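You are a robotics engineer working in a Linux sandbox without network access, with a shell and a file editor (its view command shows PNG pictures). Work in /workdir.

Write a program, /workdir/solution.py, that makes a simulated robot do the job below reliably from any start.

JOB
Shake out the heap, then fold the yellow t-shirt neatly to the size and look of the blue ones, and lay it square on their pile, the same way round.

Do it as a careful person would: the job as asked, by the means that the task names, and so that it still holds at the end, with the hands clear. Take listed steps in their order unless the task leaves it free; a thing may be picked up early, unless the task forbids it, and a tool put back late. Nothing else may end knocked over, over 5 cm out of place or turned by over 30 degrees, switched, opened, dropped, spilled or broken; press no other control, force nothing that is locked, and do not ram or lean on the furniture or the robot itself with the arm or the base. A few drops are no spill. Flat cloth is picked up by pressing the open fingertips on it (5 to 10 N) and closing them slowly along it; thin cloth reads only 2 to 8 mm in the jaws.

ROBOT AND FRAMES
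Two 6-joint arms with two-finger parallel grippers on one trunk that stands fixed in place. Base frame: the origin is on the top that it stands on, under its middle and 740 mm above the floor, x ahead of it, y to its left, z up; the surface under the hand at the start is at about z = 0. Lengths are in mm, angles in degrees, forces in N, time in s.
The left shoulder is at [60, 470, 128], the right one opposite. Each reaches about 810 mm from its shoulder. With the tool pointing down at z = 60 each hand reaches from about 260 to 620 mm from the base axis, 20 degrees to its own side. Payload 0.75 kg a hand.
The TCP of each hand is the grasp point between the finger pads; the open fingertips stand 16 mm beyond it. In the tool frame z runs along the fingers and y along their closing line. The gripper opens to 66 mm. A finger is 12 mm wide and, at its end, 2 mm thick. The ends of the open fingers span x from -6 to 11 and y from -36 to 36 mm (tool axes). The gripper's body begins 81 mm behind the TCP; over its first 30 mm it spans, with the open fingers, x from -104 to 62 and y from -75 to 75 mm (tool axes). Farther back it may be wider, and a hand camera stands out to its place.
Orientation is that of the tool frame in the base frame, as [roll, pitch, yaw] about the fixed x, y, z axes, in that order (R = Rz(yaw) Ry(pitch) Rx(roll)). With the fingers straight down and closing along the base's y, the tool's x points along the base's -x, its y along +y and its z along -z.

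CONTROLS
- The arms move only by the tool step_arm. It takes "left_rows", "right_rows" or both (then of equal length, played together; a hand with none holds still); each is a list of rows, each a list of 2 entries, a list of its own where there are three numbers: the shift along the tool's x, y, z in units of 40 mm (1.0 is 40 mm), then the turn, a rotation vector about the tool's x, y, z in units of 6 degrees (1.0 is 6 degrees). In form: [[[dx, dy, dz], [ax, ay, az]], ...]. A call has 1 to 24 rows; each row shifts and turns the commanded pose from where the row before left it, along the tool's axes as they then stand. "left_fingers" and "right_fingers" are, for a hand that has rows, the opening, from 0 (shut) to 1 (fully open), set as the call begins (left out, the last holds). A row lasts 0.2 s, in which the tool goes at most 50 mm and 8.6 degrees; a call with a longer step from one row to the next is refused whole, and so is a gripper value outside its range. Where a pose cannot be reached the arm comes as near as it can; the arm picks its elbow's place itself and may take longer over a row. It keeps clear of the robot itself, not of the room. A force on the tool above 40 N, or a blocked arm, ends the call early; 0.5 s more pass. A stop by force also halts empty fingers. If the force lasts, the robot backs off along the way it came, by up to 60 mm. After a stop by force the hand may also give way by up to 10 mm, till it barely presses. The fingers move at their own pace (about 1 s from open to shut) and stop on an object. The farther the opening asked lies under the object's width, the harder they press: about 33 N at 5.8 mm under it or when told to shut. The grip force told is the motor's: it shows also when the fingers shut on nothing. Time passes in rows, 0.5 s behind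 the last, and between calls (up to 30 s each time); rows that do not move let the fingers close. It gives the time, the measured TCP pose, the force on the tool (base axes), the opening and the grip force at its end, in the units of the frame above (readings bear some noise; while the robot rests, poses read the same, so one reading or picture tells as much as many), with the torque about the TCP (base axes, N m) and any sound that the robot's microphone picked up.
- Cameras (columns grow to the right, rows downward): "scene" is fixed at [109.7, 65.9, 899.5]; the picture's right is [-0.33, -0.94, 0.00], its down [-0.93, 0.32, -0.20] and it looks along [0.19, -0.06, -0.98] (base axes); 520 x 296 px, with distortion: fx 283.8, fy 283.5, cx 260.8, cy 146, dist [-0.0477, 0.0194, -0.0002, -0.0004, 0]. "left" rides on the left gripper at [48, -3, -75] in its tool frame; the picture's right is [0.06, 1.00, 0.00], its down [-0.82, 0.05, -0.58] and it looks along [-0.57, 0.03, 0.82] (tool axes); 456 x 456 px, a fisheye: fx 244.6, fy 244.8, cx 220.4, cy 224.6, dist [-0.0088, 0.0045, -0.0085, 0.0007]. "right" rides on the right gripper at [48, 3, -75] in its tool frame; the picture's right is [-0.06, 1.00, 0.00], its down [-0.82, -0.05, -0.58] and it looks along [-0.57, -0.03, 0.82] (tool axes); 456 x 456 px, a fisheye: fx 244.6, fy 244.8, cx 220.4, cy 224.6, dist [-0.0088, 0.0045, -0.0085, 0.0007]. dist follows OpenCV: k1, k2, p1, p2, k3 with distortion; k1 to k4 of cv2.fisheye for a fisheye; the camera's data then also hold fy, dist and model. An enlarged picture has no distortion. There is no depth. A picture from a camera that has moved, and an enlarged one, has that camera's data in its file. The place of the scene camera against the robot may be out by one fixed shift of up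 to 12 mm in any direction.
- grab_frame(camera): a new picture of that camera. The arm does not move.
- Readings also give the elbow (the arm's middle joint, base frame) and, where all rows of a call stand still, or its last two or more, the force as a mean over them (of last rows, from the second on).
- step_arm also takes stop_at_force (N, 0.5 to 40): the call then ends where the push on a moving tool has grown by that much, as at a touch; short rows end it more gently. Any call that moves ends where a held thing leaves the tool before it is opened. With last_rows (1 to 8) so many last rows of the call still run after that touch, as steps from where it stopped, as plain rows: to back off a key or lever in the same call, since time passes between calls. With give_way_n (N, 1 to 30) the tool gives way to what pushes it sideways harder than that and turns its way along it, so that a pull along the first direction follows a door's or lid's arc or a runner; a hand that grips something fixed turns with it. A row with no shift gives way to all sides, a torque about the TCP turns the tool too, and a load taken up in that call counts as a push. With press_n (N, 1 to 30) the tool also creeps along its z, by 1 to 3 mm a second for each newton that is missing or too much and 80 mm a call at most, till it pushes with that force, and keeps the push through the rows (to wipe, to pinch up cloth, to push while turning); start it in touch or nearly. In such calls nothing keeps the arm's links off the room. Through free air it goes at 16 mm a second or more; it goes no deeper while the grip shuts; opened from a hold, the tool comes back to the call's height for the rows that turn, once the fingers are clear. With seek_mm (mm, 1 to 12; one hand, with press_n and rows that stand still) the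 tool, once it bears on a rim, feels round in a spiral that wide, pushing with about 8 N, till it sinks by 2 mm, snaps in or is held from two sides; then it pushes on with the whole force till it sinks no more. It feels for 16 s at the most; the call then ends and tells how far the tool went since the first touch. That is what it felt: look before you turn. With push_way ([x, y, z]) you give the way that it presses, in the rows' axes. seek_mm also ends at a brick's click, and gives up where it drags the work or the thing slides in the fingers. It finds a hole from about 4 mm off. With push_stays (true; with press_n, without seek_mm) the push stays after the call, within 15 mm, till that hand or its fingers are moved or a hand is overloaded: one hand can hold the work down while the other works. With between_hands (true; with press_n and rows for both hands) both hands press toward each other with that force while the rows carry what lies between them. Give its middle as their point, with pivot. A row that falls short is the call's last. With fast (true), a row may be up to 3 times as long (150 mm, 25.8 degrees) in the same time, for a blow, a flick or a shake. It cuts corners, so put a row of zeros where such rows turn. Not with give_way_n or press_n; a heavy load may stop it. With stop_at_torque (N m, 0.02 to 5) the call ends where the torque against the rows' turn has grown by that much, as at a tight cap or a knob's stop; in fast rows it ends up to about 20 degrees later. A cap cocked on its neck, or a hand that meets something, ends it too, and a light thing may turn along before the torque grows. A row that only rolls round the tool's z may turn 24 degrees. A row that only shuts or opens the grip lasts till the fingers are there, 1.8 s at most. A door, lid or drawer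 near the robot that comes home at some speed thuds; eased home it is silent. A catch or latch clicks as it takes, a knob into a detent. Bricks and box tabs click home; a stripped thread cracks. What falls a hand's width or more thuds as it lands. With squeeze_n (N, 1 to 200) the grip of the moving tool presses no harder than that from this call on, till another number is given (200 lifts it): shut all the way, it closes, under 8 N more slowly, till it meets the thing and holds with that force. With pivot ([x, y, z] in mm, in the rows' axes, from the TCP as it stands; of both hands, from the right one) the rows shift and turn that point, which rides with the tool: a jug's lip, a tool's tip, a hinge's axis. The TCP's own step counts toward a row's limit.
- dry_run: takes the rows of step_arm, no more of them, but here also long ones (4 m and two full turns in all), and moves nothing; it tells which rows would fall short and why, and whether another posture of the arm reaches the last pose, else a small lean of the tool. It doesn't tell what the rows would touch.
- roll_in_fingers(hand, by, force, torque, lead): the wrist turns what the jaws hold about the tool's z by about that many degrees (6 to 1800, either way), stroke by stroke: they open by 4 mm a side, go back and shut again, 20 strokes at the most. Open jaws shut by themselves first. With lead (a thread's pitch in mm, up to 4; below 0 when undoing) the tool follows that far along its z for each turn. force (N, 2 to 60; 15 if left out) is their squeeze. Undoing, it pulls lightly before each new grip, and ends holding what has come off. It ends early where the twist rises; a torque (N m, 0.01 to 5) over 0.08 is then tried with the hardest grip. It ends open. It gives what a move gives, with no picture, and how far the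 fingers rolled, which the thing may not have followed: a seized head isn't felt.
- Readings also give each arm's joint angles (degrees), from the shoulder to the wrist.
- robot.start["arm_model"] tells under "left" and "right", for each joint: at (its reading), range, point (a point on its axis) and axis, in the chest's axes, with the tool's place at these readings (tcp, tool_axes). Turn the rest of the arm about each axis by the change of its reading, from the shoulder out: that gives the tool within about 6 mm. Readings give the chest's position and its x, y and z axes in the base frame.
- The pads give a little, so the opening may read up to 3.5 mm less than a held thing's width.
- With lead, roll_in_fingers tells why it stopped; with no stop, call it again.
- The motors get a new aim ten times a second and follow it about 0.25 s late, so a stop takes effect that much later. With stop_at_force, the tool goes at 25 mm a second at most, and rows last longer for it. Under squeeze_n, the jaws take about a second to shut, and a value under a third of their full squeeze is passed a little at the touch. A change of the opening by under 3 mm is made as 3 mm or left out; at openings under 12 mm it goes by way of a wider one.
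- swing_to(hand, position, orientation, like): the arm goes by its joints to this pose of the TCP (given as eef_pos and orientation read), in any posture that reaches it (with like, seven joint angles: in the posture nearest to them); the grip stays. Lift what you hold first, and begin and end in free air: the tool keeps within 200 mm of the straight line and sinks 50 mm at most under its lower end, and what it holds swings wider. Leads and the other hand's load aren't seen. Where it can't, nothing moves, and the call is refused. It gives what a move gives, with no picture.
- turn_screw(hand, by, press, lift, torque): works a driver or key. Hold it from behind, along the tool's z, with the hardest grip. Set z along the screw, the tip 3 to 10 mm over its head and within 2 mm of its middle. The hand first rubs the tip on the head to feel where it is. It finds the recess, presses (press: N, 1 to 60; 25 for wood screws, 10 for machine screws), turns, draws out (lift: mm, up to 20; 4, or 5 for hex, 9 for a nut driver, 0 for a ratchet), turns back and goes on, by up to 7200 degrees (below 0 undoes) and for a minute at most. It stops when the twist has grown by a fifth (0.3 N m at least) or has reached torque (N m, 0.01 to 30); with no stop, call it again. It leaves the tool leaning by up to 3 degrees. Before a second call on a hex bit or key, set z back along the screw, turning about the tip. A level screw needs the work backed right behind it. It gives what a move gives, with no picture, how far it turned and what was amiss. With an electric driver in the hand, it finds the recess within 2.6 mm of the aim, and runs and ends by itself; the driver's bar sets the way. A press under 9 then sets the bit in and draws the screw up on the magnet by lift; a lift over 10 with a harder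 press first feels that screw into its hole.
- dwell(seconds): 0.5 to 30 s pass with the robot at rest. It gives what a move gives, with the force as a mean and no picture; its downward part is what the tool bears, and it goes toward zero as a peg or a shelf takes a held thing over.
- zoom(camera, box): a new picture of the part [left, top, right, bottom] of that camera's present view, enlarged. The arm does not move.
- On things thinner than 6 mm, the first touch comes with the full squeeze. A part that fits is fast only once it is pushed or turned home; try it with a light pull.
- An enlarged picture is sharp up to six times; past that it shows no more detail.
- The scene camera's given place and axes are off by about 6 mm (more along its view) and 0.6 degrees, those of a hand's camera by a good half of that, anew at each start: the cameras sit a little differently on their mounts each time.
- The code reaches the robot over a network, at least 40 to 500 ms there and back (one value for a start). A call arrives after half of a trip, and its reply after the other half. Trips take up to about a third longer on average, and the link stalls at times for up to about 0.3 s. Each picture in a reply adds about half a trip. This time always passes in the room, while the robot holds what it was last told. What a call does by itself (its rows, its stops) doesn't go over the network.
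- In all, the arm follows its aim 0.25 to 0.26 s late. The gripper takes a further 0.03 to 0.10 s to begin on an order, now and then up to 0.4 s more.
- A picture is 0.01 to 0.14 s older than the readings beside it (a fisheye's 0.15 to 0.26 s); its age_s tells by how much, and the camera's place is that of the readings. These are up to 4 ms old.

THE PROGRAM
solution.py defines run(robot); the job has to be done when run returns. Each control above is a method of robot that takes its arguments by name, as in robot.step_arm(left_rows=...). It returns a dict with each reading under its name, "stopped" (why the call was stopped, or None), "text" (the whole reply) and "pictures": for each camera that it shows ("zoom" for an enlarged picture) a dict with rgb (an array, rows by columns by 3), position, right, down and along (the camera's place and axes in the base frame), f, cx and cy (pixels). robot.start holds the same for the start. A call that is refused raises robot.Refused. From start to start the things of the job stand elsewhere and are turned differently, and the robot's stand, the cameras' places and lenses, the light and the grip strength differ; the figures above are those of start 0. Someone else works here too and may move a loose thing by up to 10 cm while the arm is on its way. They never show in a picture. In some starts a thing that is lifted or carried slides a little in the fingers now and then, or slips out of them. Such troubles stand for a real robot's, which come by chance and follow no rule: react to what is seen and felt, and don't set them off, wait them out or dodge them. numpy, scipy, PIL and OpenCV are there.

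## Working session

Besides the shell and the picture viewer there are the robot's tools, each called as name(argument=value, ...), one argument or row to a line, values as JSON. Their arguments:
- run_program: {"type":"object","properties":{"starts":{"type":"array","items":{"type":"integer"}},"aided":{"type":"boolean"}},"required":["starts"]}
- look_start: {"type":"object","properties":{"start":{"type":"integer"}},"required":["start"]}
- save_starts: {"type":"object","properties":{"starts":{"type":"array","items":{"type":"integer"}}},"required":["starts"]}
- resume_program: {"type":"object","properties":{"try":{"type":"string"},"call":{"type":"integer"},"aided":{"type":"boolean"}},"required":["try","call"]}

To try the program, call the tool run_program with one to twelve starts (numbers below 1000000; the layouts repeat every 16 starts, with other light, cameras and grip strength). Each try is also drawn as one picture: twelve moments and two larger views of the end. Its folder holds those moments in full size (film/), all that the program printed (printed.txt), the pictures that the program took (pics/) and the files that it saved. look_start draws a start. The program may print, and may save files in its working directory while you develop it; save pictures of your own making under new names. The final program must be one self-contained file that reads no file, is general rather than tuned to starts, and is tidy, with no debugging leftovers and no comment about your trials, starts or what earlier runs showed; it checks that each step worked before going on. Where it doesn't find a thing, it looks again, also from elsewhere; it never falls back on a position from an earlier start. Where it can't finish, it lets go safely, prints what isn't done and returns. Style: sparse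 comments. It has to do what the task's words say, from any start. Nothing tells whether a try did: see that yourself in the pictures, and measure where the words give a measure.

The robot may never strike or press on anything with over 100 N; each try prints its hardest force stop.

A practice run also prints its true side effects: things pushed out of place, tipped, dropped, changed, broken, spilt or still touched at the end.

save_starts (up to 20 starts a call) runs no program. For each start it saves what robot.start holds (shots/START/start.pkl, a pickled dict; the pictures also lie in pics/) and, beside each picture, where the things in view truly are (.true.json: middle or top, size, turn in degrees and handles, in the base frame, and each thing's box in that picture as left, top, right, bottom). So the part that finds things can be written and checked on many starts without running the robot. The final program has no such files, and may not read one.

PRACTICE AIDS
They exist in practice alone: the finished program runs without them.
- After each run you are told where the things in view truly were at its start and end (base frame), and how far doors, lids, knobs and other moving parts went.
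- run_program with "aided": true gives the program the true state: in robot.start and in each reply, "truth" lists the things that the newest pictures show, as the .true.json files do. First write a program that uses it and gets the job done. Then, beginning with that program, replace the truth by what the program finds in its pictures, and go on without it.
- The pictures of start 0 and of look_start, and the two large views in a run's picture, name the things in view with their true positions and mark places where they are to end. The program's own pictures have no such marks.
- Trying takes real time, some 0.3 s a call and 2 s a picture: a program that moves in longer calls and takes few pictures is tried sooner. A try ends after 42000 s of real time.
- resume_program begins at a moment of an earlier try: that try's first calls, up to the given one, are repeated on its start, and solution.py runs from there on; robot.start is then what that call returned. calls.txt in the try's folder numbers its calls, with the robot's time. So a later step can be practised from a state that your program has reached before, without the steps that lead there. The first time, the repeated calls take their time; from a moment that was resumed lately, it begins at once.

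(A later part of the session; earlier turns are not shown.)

```bash
cd /workdir && cat src/d_shirt.py src/d_tpile.py src/e_hands.py
```

```text
# ---------------------------------------------------------------- the shirt's shape

# Half of the flat shirt's outline as (across, down from the collar's tips).
HALF = np.array([(0, 16), (30, 11), (52, 0), (74, 18), (132, 45), (190, 80), (242, 120), (201, 188), (160, 180),
                 (157, 437)], float)
OUTLINE = np.vstack([HALF[1:], HALF[::-1] * (-1, 1)])
SLEEVE_TIP, HEM_CORNER, PRINT = HALF[6], HALF[9], np.array([0.0, 110.0])


def clip_polygon(polygon, heights):
    """The part of a polygon whose corners' heights are below zero."""
    after, next_heights = np.roll(polygon, -1, axis=0), np.roll(heights, -1)
    cuts = polygon + (after - polygon) * (heights / (heights - next_heights + 1e-9))[:, None]
    keep = np.stack([heights <= 0, heights * next_heights < 0], axis=1)
    return np.stack([polygon, cuts], axis=1)[keep]


class Lie:
    """How the shirt lies: the place and heading of its middle, and one straight fold or none."""

    MIDDLE = np.array([0.0, 220.0])

    def __init__(self, x, y, angle, fold_angle, fold_distance):
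        self.values = np.array([x, y, angle, fold_angle, fold_distance])
        self.middle = self.values[:2]
        self.across, self.down = along(angle - 90), along(angle)
        self.normal = along(fold_angle)
        self.far = 1 if self.across[0] > 0 else -1
        self.fit = 0.0

    def beyond_fold(self, points):
        return (np.asarray(points, float) - self.MIDDLE) @ self.normal - self.values[4]

    def place(self, points):
        """Where points of the flat shirt lie on the table."""
        points = np.asarray(points, float)
        folded = points - self.MIDDLE - 2 * np.maximum(self.beyond_fold(points), 0)[..., None] * self.normal
        return self.middle + folded @ np.array([self.across, self.down])

    def locate(self, places):
        """Where places on the table lie on the shirt's unfolded part."""
        return (np.asarray(places, float) - self.middle) @ np.array([self.across, self.down]).T + self.MIDDLE

    def is_clear(self, point):
        """Whether no distant part of the shirt lies over or under this point."""
        beyond = self.beyond_fold(point)
        twin = point - 2 * beyond * self.normal
        return abs(beyond) < 40 or cv2.pointPolygonTest(OUTLINE.astype("f4"), twin.tolist(), True) < -8

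    def parts(self):
        heights = self.beyond_fold(OUTLINE)
        return [self.place(p) for p in (clip_polygon(OUTLINE, heights), clip_polygon(OUTLINE, -heights)) if len(p) > 2]


def fit_lie(view, cloth):
    """The lie whose outline covers the seen cloth best; its fit is the shared area over the joint one."""
    centre = view.places[cloth].mean(0)

    def refine(values, step, rounds):
        real, seen = cloth[::step, ::step], view.seen[::step, ::step]
        return climb(lambda v: overlap(paint(Lie(*v).parts(), real.shape, view.origin, CELL * step) & seen, real),
                     values, np.array([14, 14, 5, 6, 12]) * step / 3, rounds)

    folds = [(a, d) for a in range(0, 360, 12) for d in (0, 25, 50, 80, 110, 140)] + [(0, 400)]
    angles = np.arange(0, 360, 8)
    turns = np.array([(along(a - 90), along(a)) for a in angles])
    known = ndimage.uniform_filter(np.where(view.seen, cloth, 0.5), 5)
    guesses = []
    for fold in folds:
        points = np.argwhere(paint(Lie(0, 0, 90, *fold).parts(), (56, 56), -420, 15)) * 15.0 - 420
        middle = points.mean(0)
        shared = view.at(known, centre + (points - middle) @ turns).sum(1) * 15 ** 2
        best = shared.argmax()
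        joint = len(points) * 15 ** 2 + cloth.sum() * CELL ** 2 - shared[best]
        guesses.append((shared[best] / joint, [*centre - middle @ turns[best], angles[best], *fold]))

    ranked = sorted(guesses, key=lambda g: -g[0])[:14]
    ranked = sorted((refine(v, 3, 110) for _, v in ranked), key=lambda g: -g[0])[:3]
    fit, values = max((refine(v, 1, 160) for _, v in ranked), key=lambda g: g[0])
    lie = Lie(*values)
    lie.fit = fit
    return lie


class Band:
    """The partly folded shirt, measured from its outline; its way leads from the collar to the other end."""

    def __init__(self, points, way):
        self.points, self.way = points, way
        for _ in range(2):
            self.way = unit(self.middle(self.length() - 45) - self.middle(70))

    def length(self):
        return np.ptp(self.points @ self.way)

    def sides(self, depth, span=20):
        """Both side edges at a depth from the collar's tips."""
        down, across = self.points @ self.way, along(heading(self.way) + 90)
        near = np.abs(down - down.min() - depth) < span
        if not near.any():
            raise Setback("the shirt is not folded into a band")
        return self.way * (down.min() + depth) + np.outer(np.percentile(self.points[near] @ across, (1, 99)), across)

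    def middle(self, depth):
        return self.sides(depth).mean(0)

    def width(self, depth):
        return distance(*self.sides(depth)) + 4

    def bulge(self):
        """How far anything sticks out beyond the straight run of either side."""
        depths = np.arange(55, self.length() - 25, 8)
        edges = np.array([self.sides(d, 5) for d in depths]) @ along(heading(self.way) + 90) * (-1, 1)
        rests = [edge - stats.theilslopes(edge, depths)[0] * depths for edge in edges.T]
        return max(rest.max() - np.median(rest) for rest in rests)


# ---------------------------------------------------------------- the pile's shape

PILE_LENGTH, PILE_WIDTH, PILE_HEIGHT = 229.0, 189.0, 42.0
PILE_AREA = (60, 560, -640, 80)
# Half of a folded blue shirt's outline as (ahead of its middle, to the side); the collar is at the back.
PILE_HALF = np.array([(-98, 0), (-102, 28), (-114, 48), (-100, 64), (-94, 82), (-70, 89), (95, 86), (108, 72),
                      (111, 0)], float)
PILE_OUTLINE = np.vstack([PILE_HALF, PILE_HALF[::-1] * (1, -1)])
# The ways in which the pile can be pushed, against its heading, and how far from its middle the fingers then touch it.
PUSH_REACH = {0: 104.0, 90: 93.0, 180: 111.0, 270: 93.0}
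RUN_UP = 60.0


class Pile:
    """Where the pile lies; it heads from its collar to its fold."""

    def __init__(self, x, y, angle):
        self.middle, self.angle = np.array([x, y]), angle
        self.ahead, self.side = along(angle), along(angle + 90)
        self.fit = self.share_seen = 0.0

    def place(self, points):
        return self.middle + np.asarray(points, float) @ np.array([self.ahead, self.side])

    def locate(self, places):
        return (np.asarray(places, float) - self.middle) @ np.array([self.ahead, self.side]).T

    def silhouette(self, view, top):
        layers = [view.shown_at(self.place(PILE_OUTLINE), height) for height in (6, top / 2, top - 8)]
        return paint(layers, view.seen.shape, view.origin, CELL)

    def pushed(self, way, length, turn):
        return Pile(*self.middle + length * along(self.angle + way + turn / 2), self.angle + turn)


def fit_pile(view, mask, top, angles):
    """The pile whose silhouette covers the mask best; its fit is 0 where too little of it shows."""
    if mask.sum() * CELL ** 2 < 6000:
        return Pile(0, 0, 0)
    x, y = view.places[mask].mean(0)

    def score(values):
        return overlap(Pile(*values).silhouette(view, top) & view.seen, mask)

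    rough = [climb(score, (x, y, angle), (20, 20, 12), 60) for angle in angles]
    fit, values = climb(score, max(rough, key=lambda r: r[0] + 0.03 * along(r[1][2])[0])[1], (4, 4, 3), 120)
    pile = Pile(*values[:2], wrap(values[2]))
    pile.fit, pile.share_seen = fit, view.seen[pile.silhouette(view, top)].mean()
    return pile


# ---------------------------------------------------------------- handling cloth

OPENING = 0.6
PRESS, LIGHT_PRESS = 6.0, 3.0
HOVER = 34.0
MAST_CLEARANCE = 165.0


def can_reach(hand, place):
    return 205 < distance(place, SHOULDER[hand]) < 700 and np.linalg.norm(place) > 115 and 60 < place[0] < 490


def grip_yaw(hand, place, wanted):
    """The yaw nearest to the wanted one at which both fingertips lie level and the hand clears the mast."""
    out = float(bearing(hand, place))
    if not np.linalg.norm(reaching_leans(hand, [*place, 8.0])) < 4:
        return out
    if np.linalg.norm(place) < MAST_CLEARANCE:
        wanted = heading(place) + wrap(wanted - heading(place), 180)
        return out + np.clip(wrap(wanted - out), -150, 150)
    return out + wrap(wanted - out, 180)


class Grip:
    """Where the open fingertips come down, how the hand stands, and how it sweeps and presses while closing."""

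    def __init__(self, place, yaw, lean, sweep, push):
        self.place, self.yaw, self.lean, self.sweep, self.push = place, yaw, lean, sweep, push


def ridge(hand, place, way):
    """A grip that pinches up a ridge of cloth, along the way if the hand can turn so."""
    return Grip(place, grip_yaw(hand, place, way), np.zeros(2), np.zeros(2), PRESS)


def scoop(hand, edge, inward, yaw, lean, opening=OPENING):
    """A grip on all layers at an edge: the outer finger comes down beside them and sweeps in beneath."""
    half = 33 * opening
    place = edge + inward * (half - 14)
    outward = along(yaw) * np.sign(along(yaw) @ along(bearing(hand, place)))
    leans = lean + np.outer(np.arange(55), outward)
    lacking = np.linalg.norm(reaching_leans(hand, [(*place, 14)] * len(leans), leans) - leans, axis=1)
    return Grip(place, free_yaw(hand, place, yaw), leans[np.argmax(lacking < 0.5)], inward * half, LIGHT_PRESS)


def register(seen_by_hand, scene, cloth, place):
    """The shift that, with a slight turn, lays the hand's view on the scene camera's, and how well they then agree."""
    span = 20
    weight = np.exp(-np.sum((seen_by_hand.places - place) ** 2, axis=-1) / (2 * 65.0 ** 2)) * seen_by_hand.seen
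    patch = (np.where(seen_by_hand.yellow(), 1, -1) * weight).astype("f4")
    cells = np.moveaxis(np.indices(np.add(patch.shape, 2 * span)), 0, -1) - span
    shifts = CELL * cells[:2 * span + 1, :2 * span + 1]
    matches = []
    for turn in range(-9, 10):
        axes = np.array([along(turn), along(turn + 90)])
        known = scene.at(np.where(cloth, 1, -1) * scene.seen, place + (seen_by_hand.origin + CELL * cells - place) @ axes)
        shared = cv2.matchTemplate(known, patch, cv2.TM_CCORR)
        possible = cv2.matchTemplate(np.abs(known), np.abs(patch), cv2.TM_CCORR)
        score = shared - 0.9 * possible - 0.06 * np.sum(shifts ** 2, axis=-1) - 0.5 * turn ** 2
        best = np.unravel_index(score.argmax(), score.shape)
        matches.append((score[best], shifts[best] @ axes, shared[best] / (possible[best] + 1)))
    return max(matches, key=lambda match: match[0])[1:]


def has_moved(before, after):
    """Whether a mask now covers much that lay well outside it."""
    return np.count_nonzero(after & (ndimage.distance_transform_edt(~before) * CELL > 10)) * CELL ** 2 > 1200


class Handler:
    """Looks at the shirt, pinches it and lets it go."""

    def __init__(self, robot):
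        self.robot = robot
        self.arms = Arms(robot)
        self.scene = self.cloth = None
        self.whole = robot.grab_frame(camera="scene")["pictures"]["scene"]
        for hand in HANDS:
            self.arms.offset[hand][2] = 3.0

    def scene_view(self, area=WORK_AREA, height=4.0):
        """The top view from an enlarged scene picture of the area."""
        u, v, _ = project(self.whole, [(x, y, height) for x in area[:2] for y in area[2:]])
        rows, columns = self.whole["rgb"].shape[:2]
        box = np.clip([u.min(), v.min(), u.max(), v.max()], 0, [columns, rows] * 2).astype(int).tolist()
        return TopView(self.robot.zoom(camera="scene", box=box)["pictures"]["zoom"], area, height)

    def hand_view(self, hand, area, height):
        picture = dict(self.robot.grab_frame(camera=hand)["pictures"][hand])
        picture["position"] = np.asarray(picture["position"]) - self.arms.offset[hand]
        tcp, turn = self.arms.pose(hand)
        return view_past_fingers(picture, tcp - self.arms.offset[hand], turn, area, height)

    def wide_view(self, hand, place, area, height):
        """The scene camera's top view, completed by what a hand sees from high above a place."""
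        self.arms.move({hand: [(*place, 300)]}, {hand: 0.0}, leans=UPRIGHT, rest=2)
        extra = self.hand_view(hand, area, height)
        self.arms.park([hand])
        view = self.scene_view(area, height)
        view.rgb[~view.seen] = extra.rgb[~view.seen]
        view.seen |= extra.seen
        return view

    def look(self, height=4.0):
        """Find the yellow shirt; gives the places that it covers."""
        self.scene = self.scene_view(height=height)
        for place in ((250, 250), (420, 300)):
            if self.scene.yellow().sum() * CELL ** 2 < 9000 and self.arms.width("left") > 12:
                self.scene = self.wide_view("left", place, WORK_AREA, height)
        self.cloth = self.scene.yellow()
        if self.cloth.sum() * CELL ** 2 < 6000:
            raise Setback("the yellow shirt is not in sight")
        return self.scene.places[self.cloth]

    def complete(self, outlines):
        """Take the shirt to lie within these outlines wherever the scene camera cannot see."""
        self.cloth |= paint(outlines, self.cloth.shape, self.scene.origin, CELL) & ~self.scene.seen
        self.scene.seen[:] = True
        return self.scene.places[self.cloth]

    def inside(self, place, depth=17.0):
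        """The place that lies so deep in the cloth from its outline nearest to the given place."""
        points = self.scene.places[self.cloth]
        edge = points[np.linalg.norm(points - place, axis=1).argmin()]
        return edge + depth * unit(points[np.linalg.norm(points - edge, axis=1) < 45].mean(0) - edge)

    def edge_along(self, start, way):
        """Where a line from a place in the cloth first leaves it."""
        steps = np.arange(300.0)
        return start + way * steps[np.argmin(self.scene.at(self.cloth, start + np.outer(steps, way)) > 0.5)]

    def sight(self, hand, place, height):
        """Correct the hand's offset by what its camera sees around the place."""
        view = self.hand_view(hand, around(place, 130), height)
        shift, agreement = register(view, self.scene, self.cloth, place)
        log("sight", hand, place.round(), shift, round(agreement, 3), self.arms.offset[hand].round(1), view=view)
        if agreement < 0.9 or np.linalg.norm(shift) > 14:
            if has_moved(self.cloth, self.scene_view(height=self.scene.height).yellow()):
                raise Miss("the shirt has been moved")
        if agreement > 0.85:
            self.arms.offset[hand][:2] -= shift

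    def pinch(self, grips, opening=OPENING, floor=0.0, height=0.0, travel=100.0):
        """Take hold of cloth of some height on a firm floor, each hand with its grip."""
        arms, ways = self.arms, {}
        for hand, grip in grips.items():
            beyond = grip.place + 20 * along(grip.yaw)
            x, y, z = arms.tip(hand)
            ways[hand] = [(x, y, max(z, floor + travel - 30)), (*beyond, floor + travel),
                          (*beyond, floor + height + HOVER)]
        arms.move(ways, {h: grip.yaw for h, grip in grips.items()}, opening, rest=1,
                  leans={h: grip.lean for h, grip in grips.items()})
        for hand, grip in grips.items():
            self.sight(hand, grip.place, floor + height + 4)
        aims = {h: grip.place + arms.lag(h)[:2] for h, grip in grips.items()}
        arms.move({h: [(*aim, floor + height + 24), (*aim, floor + height / 4 + 9)] for h, aim in aims.items()}, pace=25)
        for push in sorted({grip.push for grip in grips.values()}):
            sweeps = {h: grip.sweep for h, grip in grips.items() if grip.push == push}
            self.press(sweeps, push)
            for hand in sweeps:
                if push == PRESS and not floor:
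                    arms.offset[hand][2] += np.clip(arms.tip(hand)[2], -8, 8) / 2
            self.close(sweeps, push)
        self.check_hold(grips, Miss)

    def press(self, hands, push):
        arms = self.arms
        for rows in (4, 3, 3, 4):
            before = {h: arms.tip(h)[2] for h in hands}
            arms.stay(hands, rows, press_n=push)
            if all(arms.readings[h + "_force"][2] > push + 2 or before[h] - arms.tip(h)[2] < 2 for h in hands):
                return

    def close(self, sweeps, push):
        arms = self.arms
        try:
            arms.play({h: [(arms.command[h][0] + np.r_[sweep * part, 0], arms.command[h][1])
                           for part in (0.3, 0.6, 0.85, 1, 1)] for h, sweep in sweeps.items()}, 0.0, press_n=push)
        except Setback:
            arms.stay(sweeps, 4, 0.0)

    def holds(self, hand):
        return 0.6 < self.arms.width(hand) < 14

    def check_hold(self, hands, trouble=Setback):
        for hand in hands:
            if not self.holds(hand):
                raise trouble(f"the {hand} hand holds no cloth")

    def release(self, sweeps, opening):
        """Let go and brush the held edge flat."""
        self.check_hold(sweeps)
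        self.arms.stay(sweeps, 2, opening)
        tips = {h: self.arms.tip(h, True) + (*sweep, 2) for h, sweep in sweeps.items()}
        self.arms.move({h: [tip, tip + (*np.multiply(sweeps[h], 0.3), 45)] for h, tip in tips.items()}, pace=30)

    def let_go(self, hands=HANDS):
        """Set down on the table whatever the hands hold, open them and draw them back."""
        arms = self.arms
        for _ in range(4):
            try:
                tips = {h: arms.tip(h) for h in hands if self.holds(h)}
                if any(tip[2] > 90 or tip[0] > 490 for tip in tips.values()):
                    arms.park([h for h in hands if h not in tips])
                    shift = (290, 60) - np.mean(list(tips.values()), axis=0)[:2]
                    arms.move({h: [(*tip[:2] + shift, z) for z in (max(tip[2], 200), 70)] for h, tip in tips.items()})
                arms.stay(hands, 2, OPENING)
                return arms.park(hands)
            except Setback as trouble:
                print("While letting go:", trouble)

    def persist(self, step, hands=HANDS):
        """Carry out a step, anew where its grip misses."""
        for _ in range(3):
            try:
                return step()
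            except Miss as miss:
                print("Gripping again:", miss)
                self.let_go(hands)
        raise Setback("the grip missed three times")
```

```bash
cd /workdir && cat src/e_open.py src/f_fold.py
```

```text
# ---------------------------------------------------------------- opening the shirt out

# Points of the shirt's outline, each with the way that the outline faces there.
SHOULDER_SEAM = ((138, 49), (0.5, -0.87))
MID_SLEEVE = ((190, 80), (0.55, -0.83))
HEM_TIP = (HEM_CORNER, (0.71, 0.71))
# The lines by which the shirt is held: along its side, and along a side's fold.
SIDE_LINE = np.array([(130, 64), (145, 425)], float)
FOLD_LINE = np.array([(93, 45), (87, 411)], float)
BRUSH = (-22, 0)


class Opener(Handler):
    """Shakes the heap out and lays the shirt face down, collar to the left, its near side folded in."""

    hem_line = -200.0

    def open_out(self):
        lays_in_a_row = 0
        for _ in range(12):
            lie = self.lie()
            flat = lie.fit > 0.935 and self.far_side_is_flat(lie)
            face_up = self.shows_print(lie)
            log("lie", lie.values.round(), round(lie.fit, 3), flat, face_up, view=self.scene, marks=lie.parts()); self.robot.tell()
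            if flat and not face_up and np.abs(lie.beyond_fold(FOLD_LINE * (-lie.far, 1))).max() < 14:
                return lie
            grips = self.side_grips(lie) if lie.fit > 0.78 and lays_in_a_row < 4 else None
            try:
                if flat and face_up:
                    self.lay_by_fold(lie)
                elif grips:
                    self.lay_by_side(grips, shake=lie.fit < 0.935)
                else:
                    self.shake_out(lie)
                lays_in_a_row = lays_in_a_row + 1 if grips else 0
            except Setback as trouble:
                print("Looking again:", trouble); log("SETBACK", trouble)
                self.let_go()
        raise Setback("the shirt does not lie open")

    def lie(self):
        self.look()
        lie = fit_lie(self.scene, self.cloth)
        if lie.fit > 0.85:
            self.complete(lie.parts())
        return lie

    def shows_print(self, lie):
        near = np.linalg.norm(self.scene.places - lie.place(PRINT), axis=-1) < 65
        return np.count_nonzero(self.scene.red() & self.cloth & near) * CELL ** 2 > 60

    @staticmethod
    def far_side_is_flat(lie):
        points = np.array([(-40, 10), (-40, 437), SLEEVE_TIP, HEM_CORNER]) * (lie.far, 1)
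        return lie.down[1] < -0.9 and lie.beyond_fold(points).max() < 8

    def find(self, lie, feature, sign):
        """Where to pinch a feature on one side of the shirt, or None where it does not lie free."""
        point, outward = np.multiply(feature, (sign, 1))
        place = lie.place(point)
        outward = unit(lie.place(point + outward) - place)
        steps = self.scene.places[self.cloth] - place
        steps = steps[np.linalg.norm(steps, axis=1) < 70]
        if not len(steps) or not lie.is_clear(point):
            return None
        step = steps[(steps @ outward - (steps @ along(heading(outward) + 90)) ** 2 / 70).argmax()]
        return self.inside(place + step) if np.linalg.norm(step) < 58 else None

    def side_grips(self, lie):
        """A shoulder for the left hand and the hem's corner below it for the right, or None."""
        for sign in sorted((1, -1), key=lambda s: -lie.place(SIDE_LINE * (s, 1))[:, 0].sum()):
            grips = {"left": self.find(lie, SHOULDER_SEAM, sign), "right": self.find(lie, HEM_TIP, sign)}
            if all(place is not None and can_reach(h, place) for h, place in grips.items()):
                arm_lines = [np.linspace(SHOULDER[h][:2], grips[h], 20) for h in HANDS]
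                if np.linalg.norm(arm_lines[0][:, None] - arm_lines[1], axis=-1).min() > 200:
                    return grips
        return None

    def protrusion(self):
        """The tip of what sticks out farthest from the bulk of the cloth, within the left hand's reach."""
        bulk = ndimage.distance_transform_edt(self.cloth) * CELL
        out = ndimage.distance_transform_edt(bulk < min(45, 0.8 * bulk.max()))[self.cloth]
        for tip in self.scene.places[self.cloth][np.argsort(-out)][::10]:
            if can_reach("left", tip):
                return self.inside(tip)
        raise Setback("the shirt lies out of reach")

    def shake_out(self, lie):
        """Hang the shirt from a sleeve, then from there and its farthest corner, and lay it down."""
        sleeves = [self.find(lie, MID_SLEEVE, sign) for sign in (1, -1)] if lie.fit > 0.78 else []
        sleeves = [place for place in sleeves if place is not None and can_reach("left", place)]
        self.trail(max(sleeves, key=lambda place: place[0]) if sleeves else self.protrusion())
        span = self.persist(self.take_far_end, ["right"])
        if span:
            slant = np.clip((span - 400) * 1.4, 0, 130)
            self.spread({"left": (110 + slant, np.sqrt(span ** 2 - slant ** 2) - 120), "right": (110, -120)},
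                        {"left": -60.0, "right": 70.0}, True, dict.fromkeys(HANDS, BRUSH))
        else:
            self.let_go()

    def trail(self, place, floor=0.0):
        """Hang the shirt from one place, shake it and draw it out straight; the left hand keeps hold."""
        arms = self.arms
        centre = self.scene.places[self.cloth].mean(0)
        self.pinch({"left": ridge("left", place, heading(place - centre))}, floor=floor, travel=140)
        arms.move({"left": [(*place, floor + 130), (230, -60, 420), (190, -115, 540)]}, {"left": -78.0})
        arms.shake(["left"], (130, 40, -25))
        arms.move({"left": [(260, 70, 380), (330, 260, 170), (390, 390, 70), (425, 470, 35)]}, {"left": -20.0})
        self.check_hold(["left"])

    def take_far_end(self):
        """Pinch the trailed shirt's free end; gives the span between the hands, or 0 where it is still bunched."""
        points, held = self.look(), self.arms.tip("left")[:2]
        end = self.inside(points[np.linalg.norm(points - held, axis=1).argmax()])
        log("rope", end.round(), round(distance(held, end)), view=self.scene, marks=[end]); self.robot.tell()
        if distance(held, end) < 370 or not can_reach("right", end):
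            return 0
        self.pinch({"right": ridge("right", end, heading(held - end))})
        return min(distance(held, end), 505)

    def lay_by_side(self, places, shake):
        """Lay the shirt out flat by a shoulder and the hem's corner below it."""
        way = heading(places["right"] - places["left"])
        self.lay_by({h: ridge(h, place, way) for h, place in places.items()}, SIDE_LINE, 262, shake)

    def lay_by_fold(self, lie):
        """Turn the shirt face down by its far fold line, so that the side beyond it falls onto the back."""
        top, hem = lie.place(FOLD_LINE * (lie.far, 1))
        out, down = lie.across * lie.far, lie.down
        hem = self.edge_along(self.edge_along(hem, out) - out * (HEM_CORNER[0] - FOLD_LINE[1, 0]), down)
        self.lay_by({"left": ridge("left", self.edge_along(top + 25 * down, -down) + 17 * down, heading(down)),
                     "right": scoop("right", hem, -down, heading(out), -8 * down)}, FOLD_LINE, 238, False)

    def lay_by(self, grips, line, middle, shake):
        """Hold the shirt by a line from shoulder to hem and lay it out with its middle at that distance ahead."""
        top, hem = (grips[h].place + grips[h].sweep for h in HANDS)
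        log("lay", top.round(), hem.round(), round(distance(top, hem)), view=self.scene, marks=[top, hem])
        self.pinch(grips)
        span = np.clip(distance(top, hem) - distance(*line), 0, 12) + line[1, 1] - line[0, 1] - 4
        end = self.hem_line + HEM_CORNER[1] - line[1, 1]
        ends = {"left": np.array([middle - line[0, 0], end + span]), "right": np.array([middle - line[1, 0], end])}
        turn = wrap(heading(ends["right"] - ends["left"]) - heading(hem - top))
        self.spread(ends, {h: self.arms.yaw[h] + turn for h in HANDS}, shake,
                    {h: (0, -24) if grip.sweep.any() else BRUSH for h, grip in grips.items()})

    def spread(self, ends, yaws, shake, sweeps):
        """Hang the shirt between the hands, beyond the table's edge, and draw it back over the edge to the ends."""
        arms = self.arms
        rise, near = (ends["right"][0] - ends["left"][0]) / 2, (ends["right"][0] + ends["left"][0]) / 2

        def way(*stations):
            return {h: [(x + (ends[h][0] - near) * (1 - up), ends[h][1], z + sign * rise * up)
                        for x, z, up in stations] for h, sign in SIDES.items()}

        lift = way((440, 300, 0.7), (490, 430, 1))
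        arms.move({h: [arms.tip(h) + (0, 0, 70)] + lift[h] for h in HANDS}, yaws)
        if shake:
            arms.shake(HANDS, (-120, 0, -20))
        self.check_hold(HANDS)
        arms.move(way((600, 380, 1), (610, 270, 1), (540, 170, 0.7), (near + 190, 75, 0.2), (near + 60, 25, 0),
                      (near, 11, 0)))
        self.release(sweeps, 0.35)
        arms.park()


# ---------------------------------------------------------------- folding

# With its shoulders held at this height, the strip's hem trails this far behind them.
LIFT, TRAIL = 240.0, 236.0
HEM_GOAL = np.array([255.0, -10.0])


def mirrored(v, normal):
    return v - 2 * (v @ normal) * normal


class Folder(Opener):
    """Folds the face-down shirt into a packet that lies face up."""

    def fold_far_side(self):
        """Turn the far sleeve and side onto the back; gives the outline that the strip should have."""
        arms, lie = self.arms, self.open_out()
        out, down = lie.across * lie.far, lie.down
        line = lie.place(FOLD_LINE * (lie.far, 1))
        normal = along(heading(line[1] - line[0]) + 90)

        cuff, sleeve = 0.79 * down - 0.61 * out, 0.61 * down + 0.79 * out
        tip = self.inside(lie.place(SLEEVE_TIP * (lie.far, 1)), 0)
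        edges = {"left": self.edge_along(tip - 35 * sleeve + 25 * cuff, -cuff),
                 "right": self.edge_along(lie.place((lie.far * 100, 416)), out)}
        inward = {"left": cuff, "right": -out}
        grips = {h: scoop(h, edges[h], inward[h], heading(inward[h]) + 90 * sign, 8 * inward[h]) for h, sign in SIDES.items()}
        self.pinch(grips)

        ways = {}
        for hand, slack in (("left", 20), ("right", 14)):
            start, held = arms.tip(hand)[:2], grips[hand].place + grips[hand].sweep
            across = 2 * (held - line[0]) @ normal - slack
            ways[hand] = [(*start + (held - normal * across - start) * k, 16 + 0.425 * across * z)
                          for k, z in ((0.1, 0.5), (0.35, 1), (0.62, 1), (0.87, 0.52), (1, 0))]
        arms.move(ways, {"left": arms.yaw["left"] - 104, "right": arms.yaw["right"]}, pace=36,
                  leans={h: 8 * mirrored(inward[h], normal) for h in HANDS})
        self.release({h: -28 * mirrored(inward[h], normal) for h in HANDS}, 0.35)
        arms.park()
        body = lie.parts()[0]
        return clip_polygon(body, (body - line[0]) @ normal)

    def strip(self, outline):
        self.look()
        strip = Band(self.complete([outline]), np.array([0.0, -1.0]))
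        log("strip", round(strip.length()), [round(strip.width(t)) for t in (70, 220, 400)], round(strip.bulge(), 1), view=self.scene); self.robot.tell()
        if strip.length() < 415 or strip.bulge() > 14 or any(abs(strip.width(d) - 182) > 21 for d in (70, 220, 400)):
            raise Setback("the sides are not folded neatly")
        return strip

    def fold_in_half(self, outline):
        """Lift the strip by its shoulders, draw its hem clear of the pile and lay the shoulders on the hem."""
        arms, strip = self.arms, self.strip(outline)
        down, out = strip.way, along(heading(strip.way) + 90)
        edges = dict(zip(HANDS, strip.sides(42, 12)[::-1]))
        inward = {h: along(heading(down) - 60 * sign) for h, sign in SIDES.items()}
        self.pinch({h: scoop(h, edges[h], inward[h], heading(out) - 60 * sign, 10 * inward[h])
                    for h, sign in SIDES.items()}, height=5)
        snap(self, HANDS, "shoulder")
        start = np.mean([arms.tip(h)[:2] for h in HANDS], axis=0)
        apart = distance(arms.tip("left"), arms.tip("right"))

        def both(stations):
            return {h: [(*place + out * sign * apart / 2, z) for place, z in stations] for h, sign in SIDES.items()}

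        top = np.maximum(start, HEM_GOAL - TRAIL * down)
        arms.move(both([(start + (top - start) * k, z) for k, z in ((0.1, 60), (0.5, 150), (1, LIFT))]),
                  dict.fromkeys(HANDS, heading(out)), leans={h: -16 * sign * out for h, sign in SIDES.items()}, pace=30)
        self.check_hold(HANDS)

        points, hem = self.look(), top + TRAIL * down
        for _ in range(2):
            depth = np.percentile(points @ down, 99.7)
            corner = np.percentile(points[points @ down > depth - 45] @ out, 99)
            seen = depth * down + (corner - strip.width(400) / 2 + 2) * out
            if distance(seen, top + TRAIL * down) < 60:
                hem, down = seen, unit(down + unit(seen - top))
                out = along(heading(down) + 90)
        log("dragged", hem.round(), top.round(), round(heading(down)), round(apart), view=self.scene, marks=[hem]); self.robot.tell()
        inward = {h: along(heading(-down) + 60 * sign) for h, sign in SIDES.items()}
        arc = ((190, 215), (140, 170), (90, 120), (56, 68), (42, 36), (38, 22))
        arms.move(both([(hem - down * k, z) for k, z in arc]), {h: heading(out) + 60 * sign for h, sign in SIDES.items()},
                  leans={h: 20 * inward[h] for h in HANDS}, pace=30)
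        self.release({h: -26 * inward[h] for h in HANDS}, 0.35)
        arms.move({h: [arms.tip(h, True) + (0, 70 * sign, 50)] for h, sign in SIDES.items()})
        arms.park()

    def packet(self):
        packet = Band(self.look(14), np.array([0.0, 1.0]))
        length = packet.length()
        log("half", round(length), [round(packet.width(t)) for t in (70, length - 40)], round(packet.bulge(), 1), round(heading(packet.way)), view=self.scene); self.robot.tell()
        if abs(length - 226) > 25 or any(abs(packet.width(d) - 184) > 25 for d in (70, length - 40)):
            raise Setback("the shirt is not folded in half neatly")
        return packet
```

```bash
cd /workdir && cat src/g_stack.py src/h_job.py dev/devlog.py dev/xc.py dev/x15.py dev/vs.py
```

```text
# ---------------------------------------------------------------- stacking

SPLAY, TILT = 18.0, 12.0
PACKET_TOP = PILE_HEIGHT + 16


def room_fault(pile):
    """How far the pile is from leaving room for the open shirt."""
    outline = pile.place(PILE_OUTLINE)
    excess = (outline[:, 1].max() + 228, 2 * (outline[:, 0].max() - 455),
              2 * (118 - np.linalg.norm(outline - SHOULDER["right"][:2], axis=1).min()))
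    return np.linalg.norm(np.maximum(excess, 0)) / 30


def reach_fault(pile, corners):
    """How far the pile is from where both hands reach over it, clear of the mast and of the packet's corners."""
    far, near = pile.place((120, 75)), pile.place((-90, 75))
    excess = (distance(far, SHOULDER["left"]) - 665, distance(near, SHOULDER["left"]) - 630, 175 - near[0],
              0.65 * (PILE_WIDTH / 2 + 57 - pile.locate(corners)[:, 1].min()), pile.middle[0] - 325,
              2 * (abs(pile.angle - 8) - 15))
    return np.linalg.norm(np.maximum(excess, 0)) / 24


def place_fault(pile, home):
    return np.linalg.norm([*pile.middle - home.middle, 2.2 * wrap(pile.angle - home.angle)]) / 27


def best_push(pile, fault):
    """The way, length and turn of the push along an arc that leaves the least fault."""
    starts = {way: pile.place(-(reach + RUN_UP) * along(way)) for way, reach in PUSH_REACH.items()}
    pushes = [(way, length, length * bend) for way, start in starts.items()
              if distance(start, SHOULDER["right"]) > 165 and np.linalg.norm(start) > 130
              for length in range(12, 330, 6) for bend in np.linspace(-0.22, 0.22, 17)]
    return min(pushes, key=lambda push: fault(pile.pushed(*push)) + push[1] / 500 + abs(push[2]) / 500)


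class Stacker(Folder):
    """Slides the pile to where both hands reach it, lays the packet on it and slides it back."""

    home = pile = None

    def find_pile(self, covered=False):
        def fit(view):
            if covered:
                pile = fit_pile(view, view.blue() | view.yellow(), PILE_HEIGHT + 22, self.pile.angle + np.r_[-40, 0, 40])
            else:
                pile = fit_pile(view, view.blue(), PILE_HEIGHT, range(0, 360, 45))
            log("pile", pile.middle.round(), round(pile.angle), round(pile.fit, 3), round(pile.share_seen, 2), self.robot.blues(), view=view, marks=[pile.place(PILE_OUTLINE)])
            return pile

        pile = fit(self.scene_view(PILE_AREA, 34.0))
        for place in ((370, -380), (400, -250)):
            if pile.fit < 0.8 or pile.share_seen < 0.6:
                pile = fit(self.wide_view("right", place, PILE_AREA, 34.0))
        if pile.fit < 0.7:
            raise Setback("the pile of blue shirts is not in sight")
        self.pile = pile
        return pile

    def push_pile(self, pile, way, length, turn):
        """Slide the pile along an arc with the right hand's open fingertips against its lowest shirt."""
        arms = self.arms
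        touch = np.radians(turn) / length * 86 ** 2 * along(way - 90) - PUSH_REACH[way] * along(way)
        track = [pile.pushed(way, length * k, turn * k).place(touch) for k in np.linspace(0, 1, 7)]
        first, last = along(pile.angle + way), along(pile.angle + way + turn)
        start = track[0] - RUN_UP * first
        yaw = free_yaw("right", track[3], heading(-first - last)) - turn / 2
        log("push", way, length, round(turn))
        arms.move({"right": [(*start, 140), (*start, 100)]}, {"right": yaw}, 1.0, leans={"right": first * 28})
        self.check_pile(pile)
        arms.move({"right": [(*start, 8)]}, pace=30, rest=2)
        arms.move({"right": [(*place, 6) for place in (track[0] - 25 * first, *track[1:])]}, {"right": yaw + turn},
                  leans={"right": last * 28}, pace=17)
        arms.move({"right": [(*track[-1] - 18 * last, 10), (*track[-1] - 34 * last, 140)]})
        arms.park()

    def check_pile(self, pile):
        view = self.scene_view(PILE_AREA, 34.0)
        if has_moved(ndimage.binary_dilation(pile.silhouette(view, PILE_HEIGHT), iterations=7), view.blue()):
            raise Miss("the pile has been moved")

    def shift_pile(self, fault, covered=False):
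        """Push the pile until its fault is small; gives its pose."""
        for _ in range(6):
            pile = self.find_pile(covered)
            if fault(pile) < 1:
                return pile
            first = self.home is None
            self.home = self.home or pile
            try:
                self.push_pile(pile, *best_push(pile, fault))
            except Setback as trouble:
                print("Pushing again:", trouble); log("SETBACK", trouble)
                if first and isinstance(trouble, Miss):
                    self.home = None
                self.let_go()
        raise Setback("the pile cannot be slid into place")

    def return_pile(self, covered):
        if self.home:
            self.shift_pile(lambda pile: place_fault(pile, self.home), covered)
            self.home = None

    def stack(self):
        """Lay the packet on the pile; gives the pile's pose."""
        packet = self.packet()
        corners = packet.sides(40) - 40 * packet.way
        pile = self.shift_pile(lambda p: reach_fault(p, corners))
        self.carry(self.packet(), pile)
        return pile

    def carry(self, packet, pile):
        """Lift the packet by its collar end, set its fold on the pile's far end and lay it back over the pile."""
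        arms, inward, length = self.arms, packet.way, packet.length()
        first, across = heading(inward), along(heading(inward) + 90)
        last, middle = first + wrap(pile.angle - first), packet.middle(length / 2)

        def leans(angle):
            return {h: along(angle - 90 * sign) * SPLAY + along(angle) * TILT for h, sign in SIDES.items()}

        half = packet.width(60) / 2 - 19
        edges = {h: self.edge_along(packet.middle(70) + across * sign * half, -inward) for h, sign in SIDES.items()}
        self.pinch({h: scoop(h, edges[h], inward, first - 90, leans(first)[h], 0.73) for h in HANDS}, 0.73, height=10)
        snap(self, HANDS, "collar")
        held = {h: (arms.tip(h)[:2] - middle) @ np.array([inward, across]).T for h in HANDS}
        hang = length / 2 - np.mean([place[0] for place in held.values()]) + 8

        def both(stations):
            return {h: [(*place + held[h] @ np.array([along(angle), along(angle + 90)]), z)
                        for place, angle, z in stations] for h in HANDS}

        high = PILE_HEIGHT + hang + 36
        start, above = middle + 45 * inward, pile.place((hang + 8, 0))
        arms.move(both([(middle + k * inward, first, z) for k, z in ((5, 60), (25, 0.7 * hang), (45, high))]), pace=36)
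        arms.move(both([(start + (above - start) * k, first + (last - first) * k, high) for k in np.linspace(0.2, 1, 5)]),
                  dict.fromkeys(HANDS, last - 90), leans=leans(last), pace=36, rest=3)
        self.check_hold(HANDS)
        self.check_pile(pile); self.robot.tell()
        arms.move(both([(pile.place((hang * k, 0)), last, PILE_HEIGHT + 8 + hang * z)
                        for k, z in ((1.03, 0.97), (0.8, 0.92), (0.56, 0.78), (0.29, 0.52), (0.1, 0.22))]), pace=26)
        self.robot.tell()
        ends = both([(pile.middle, last, PILE_HEIGHT + 12)])
        arms.move({h: [ends[h][0] + arms.lag(h)] for h in HANDS}, pace=20)
        log("ends", {h: (arms.tip(h) - ends[h][0]).round() for h in HANDS}, {h: held[h].round() for h in HANDS}, round(hang))
        self.release(dict.fromkeys(HANDS, -28 * pile.ahead), 0.45)
        arms.move({h: [arms.tip(h, True) + (40, 90 * sign, 60)] for h, sign in SIDES.items()})
        arms.park()


# ---------------------------------------------------------------- the job

ROUNDS = 1


class Job(Stacker):
    def misfit(self, pile):
        """The largest distance of an edge of the laid shirt from the pile's, and how far anything sticks out."""
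        shirt = Band(self.look(PACKET_TOP), pile.ahead)
        depths = pile.locate(shirt.points)[:, 0]
        sides = np.array([pile.locate(shirt.sides(depth))[:, 1] for depth in (70, shirt.length() - 30)])
        errors = np.r_[(sides - np.array([-1, 1]) * (PILE_WIDTH / 2 - 3)).ravel(), depths.min() + 114, depths.max() - 112]
        log("laid", errors.round(), round(shirt.bulge(), 1), round(wrap(heading(shirt.way) - pile.angle), 1), self.robot.blues(), view=self.scene, marks=[pile.place(PILE_OUTLINE)]); self.robot.tell()
        return np.abs(errors).max(), shirt.bulge()

    def attempt(self):
        pile = self.shift_pile(room_fault)
        self.hem_line = max(pile.place(PILE_OUTLINE)[:, 1].max() + 30, -235)
        outline = self.persist(self.fold_far_side)
        self.persist(lambda: self.fold_in_half(outline))
        pile = self.persist(self.stack)
        self.misfit(pile)
        self.return_pile(True)

    def do(self):
        self.arms.park()
        for _ in range(ROUNDS):
            try:
                return self.attempt()
            except Setback as trouble:
                print("Starting over:", trouble); log("SETBACK", trouble)
                self.let_go()
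import os,time,pickle
_LOG=open('log.txt','a'); _N=[0]; _REC=[]
START=int(os.getcwd().split('start')[-1])
def log(*a,view=None,marks=()):
    if view is not None:
        _N[0]+=1; im=view.rgb[...,::-1].copy(); im[~view.seen]//=3; k=2 if im.shape[0]<200 else 1
        im=cv2.resize(im,None,fx=k,fy=k)
        for m in marks:
            q=((np.atleast_2d(m)[:,:2]-view.origin)/CELL*k)[:,::-1].round().astype(int)
            if len(q)==1: cv2.circle(im,tuple(q[0].tolist()),3,(255,0,0),-1)
            else: cv2.polylines(im,[q],True,(255,0,0),1)
        cv2.imwrite(f'v{_N[0]:02d}_{a[0]}.png',im[::-1,::-1]); a=(f'<v{_N[0]:02d}>',)+a
    _LOG.write(' '.join(str(x) for x in a)+'\n'); _LOG.flush()
class Spy:
    def __init__(s,robot):
        s.robot=robot; s.start=robot.start; s.Refused=robot.Refused; s.n=0; s.truth=robot.start.get('truth'); s.t0=time.time(); s.last=dict(robot.start)
    def __getattr__(s,name):
        f=getattr(s.robot,name)
        def call(**k):
            t=time.time(); r=f(**k); s.n+=1
            if r.get('truth'): s.truth=r['truth']
            if name=='step_arm':
                s.last=r; hs=[h for h in HANDS if h+'_rows' in k]
                o=f"  [{s.n} t={r['time_s']} +{time.time()-t:.0f}] {len(k[hs[0]+'_rows'])}r {'P' if 'press_n' in k else ''}{'F' if k.get('fast') else ''}"
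                for h in hs: o+=f" {h[0].upper()}{np.round(r[h+'_eef_pos']).astype(int)} F{np.round(r[h+'_force']).astype(int)} w{r[h+'_grip_width']} g{r.get(h+'_grip_force')}"
                log(o, r['stopped'] or '')
            elif r.get('pictures'):
                _REC.append(dict(n=s.n,name=name,k=k,pic=next(iter(r['pictures'].values())),truth=r.get('truth'),v=_N[0],read={a:b for a,b in s.last.items() if 'eef' in a or 'orient' in a}))
                pickle.dump(_REC,open('rec.pkl','wb'))
            return r
        return call
    def blues(s): return [(np.round(t['centre']).tolist(),t['yaw']-90) for t in s.truth or [] if 'blue' in t['name']]
    def yellow(s):
        return next((t for t in s.truth or [] if 'yellow' in t['name']),None)
    def tell(s):
        t=s.yellow()
        if t: log('    truth',{k:np.array(t[k]).astype(int if k!='lies_open' else float).tolist() for k in ('own_corners','neck','lies_open','top_z','corners') if k in t})
def snap(H,hands,tag):
    for h in hands:
        p=H.robot.grab_frame(camera=h)['pictures'][h]; _N[0]+=1; cv2.imwrite(f'v{_N[0]:02d}_grip_{tag}.png',p['rgb'][100:400,70:370,::-1])
MOCK='mock' in os.getcwd()
def begin(robot,offsets):
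    H=Job(Spy(robot))
    for h,o in zip(HANDS,offsets): H.arms.offset[h]=np.array(o,float)
    return H
def run(robot):
    Job(Spy(robot)).do()
import sys,glob,cv2,numpy as np,os,re
# usage: vs.py run [starts|all] [regex] [height]
run=sys.argv[1]
if run=='last': run=sorted(glob.glob('/workdir/runs/*'))[-1].split('/')[-1][:3]
ds=sorted(glob.glob('/workdir/runs/%03d_*'%int(run)),key=lambda d:int(d.split('start')[-1]))
if len(sys.argv)>2 and sys.argv[2]!='all': ds=[d for d in ds if d.split('start')[-1] in sys.argv[2].split(',')]
pat=sys.argv[3] if len(sys.argv)>3 else '.'; h=int(sys.argv[4]) if len(sys.argv)>4 else 260
sl=sys.argv[5] if len(sys.argv)>5 else ':'
W=1990; rows=[]; row=[]; w=0
for d in ds:
    fs=[f for f in sorted(glob.glob(d+'/v[0-9]*.png')) if re.search(pat,os.path.basename(f))]; fs=eval('fs[%s]'%sl)
    for f in fs:
        im=cv2.imread(f)
        if im.shape[:2]==(340,440): im=im[15:315,25:395]
        im=cv2.resize(im,(int(im.shape[1]*h/im.shape[0]),h),interpolation=cv2.INTER_AREA)
        cv2.putText(im,d.split('start')[-1]+' '+os.path.basename(f)[1:-4],(3,13),0,0.45,(0,0,255),1,cv2.LINE_AA)
        if w+im.shape[1]>W: rows.append(row); row=[]; w=0
        row.append(im); w+=im.shape[1]
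    if len(sys.argv)>6 and row: rows.append(row); row=[]; w=0
if row: rows.append(row)
rows=[np.hstack(r) for r in rows]; W=max(r.shape[1] for r in rows)
im=np.vstack([np.pad(r,((0,2),(0,W-r.shape[1]),(0,0))) for r in rows]); cv2.imwrite('/workdir/tmp/m.png',im); print(im.shape)
```

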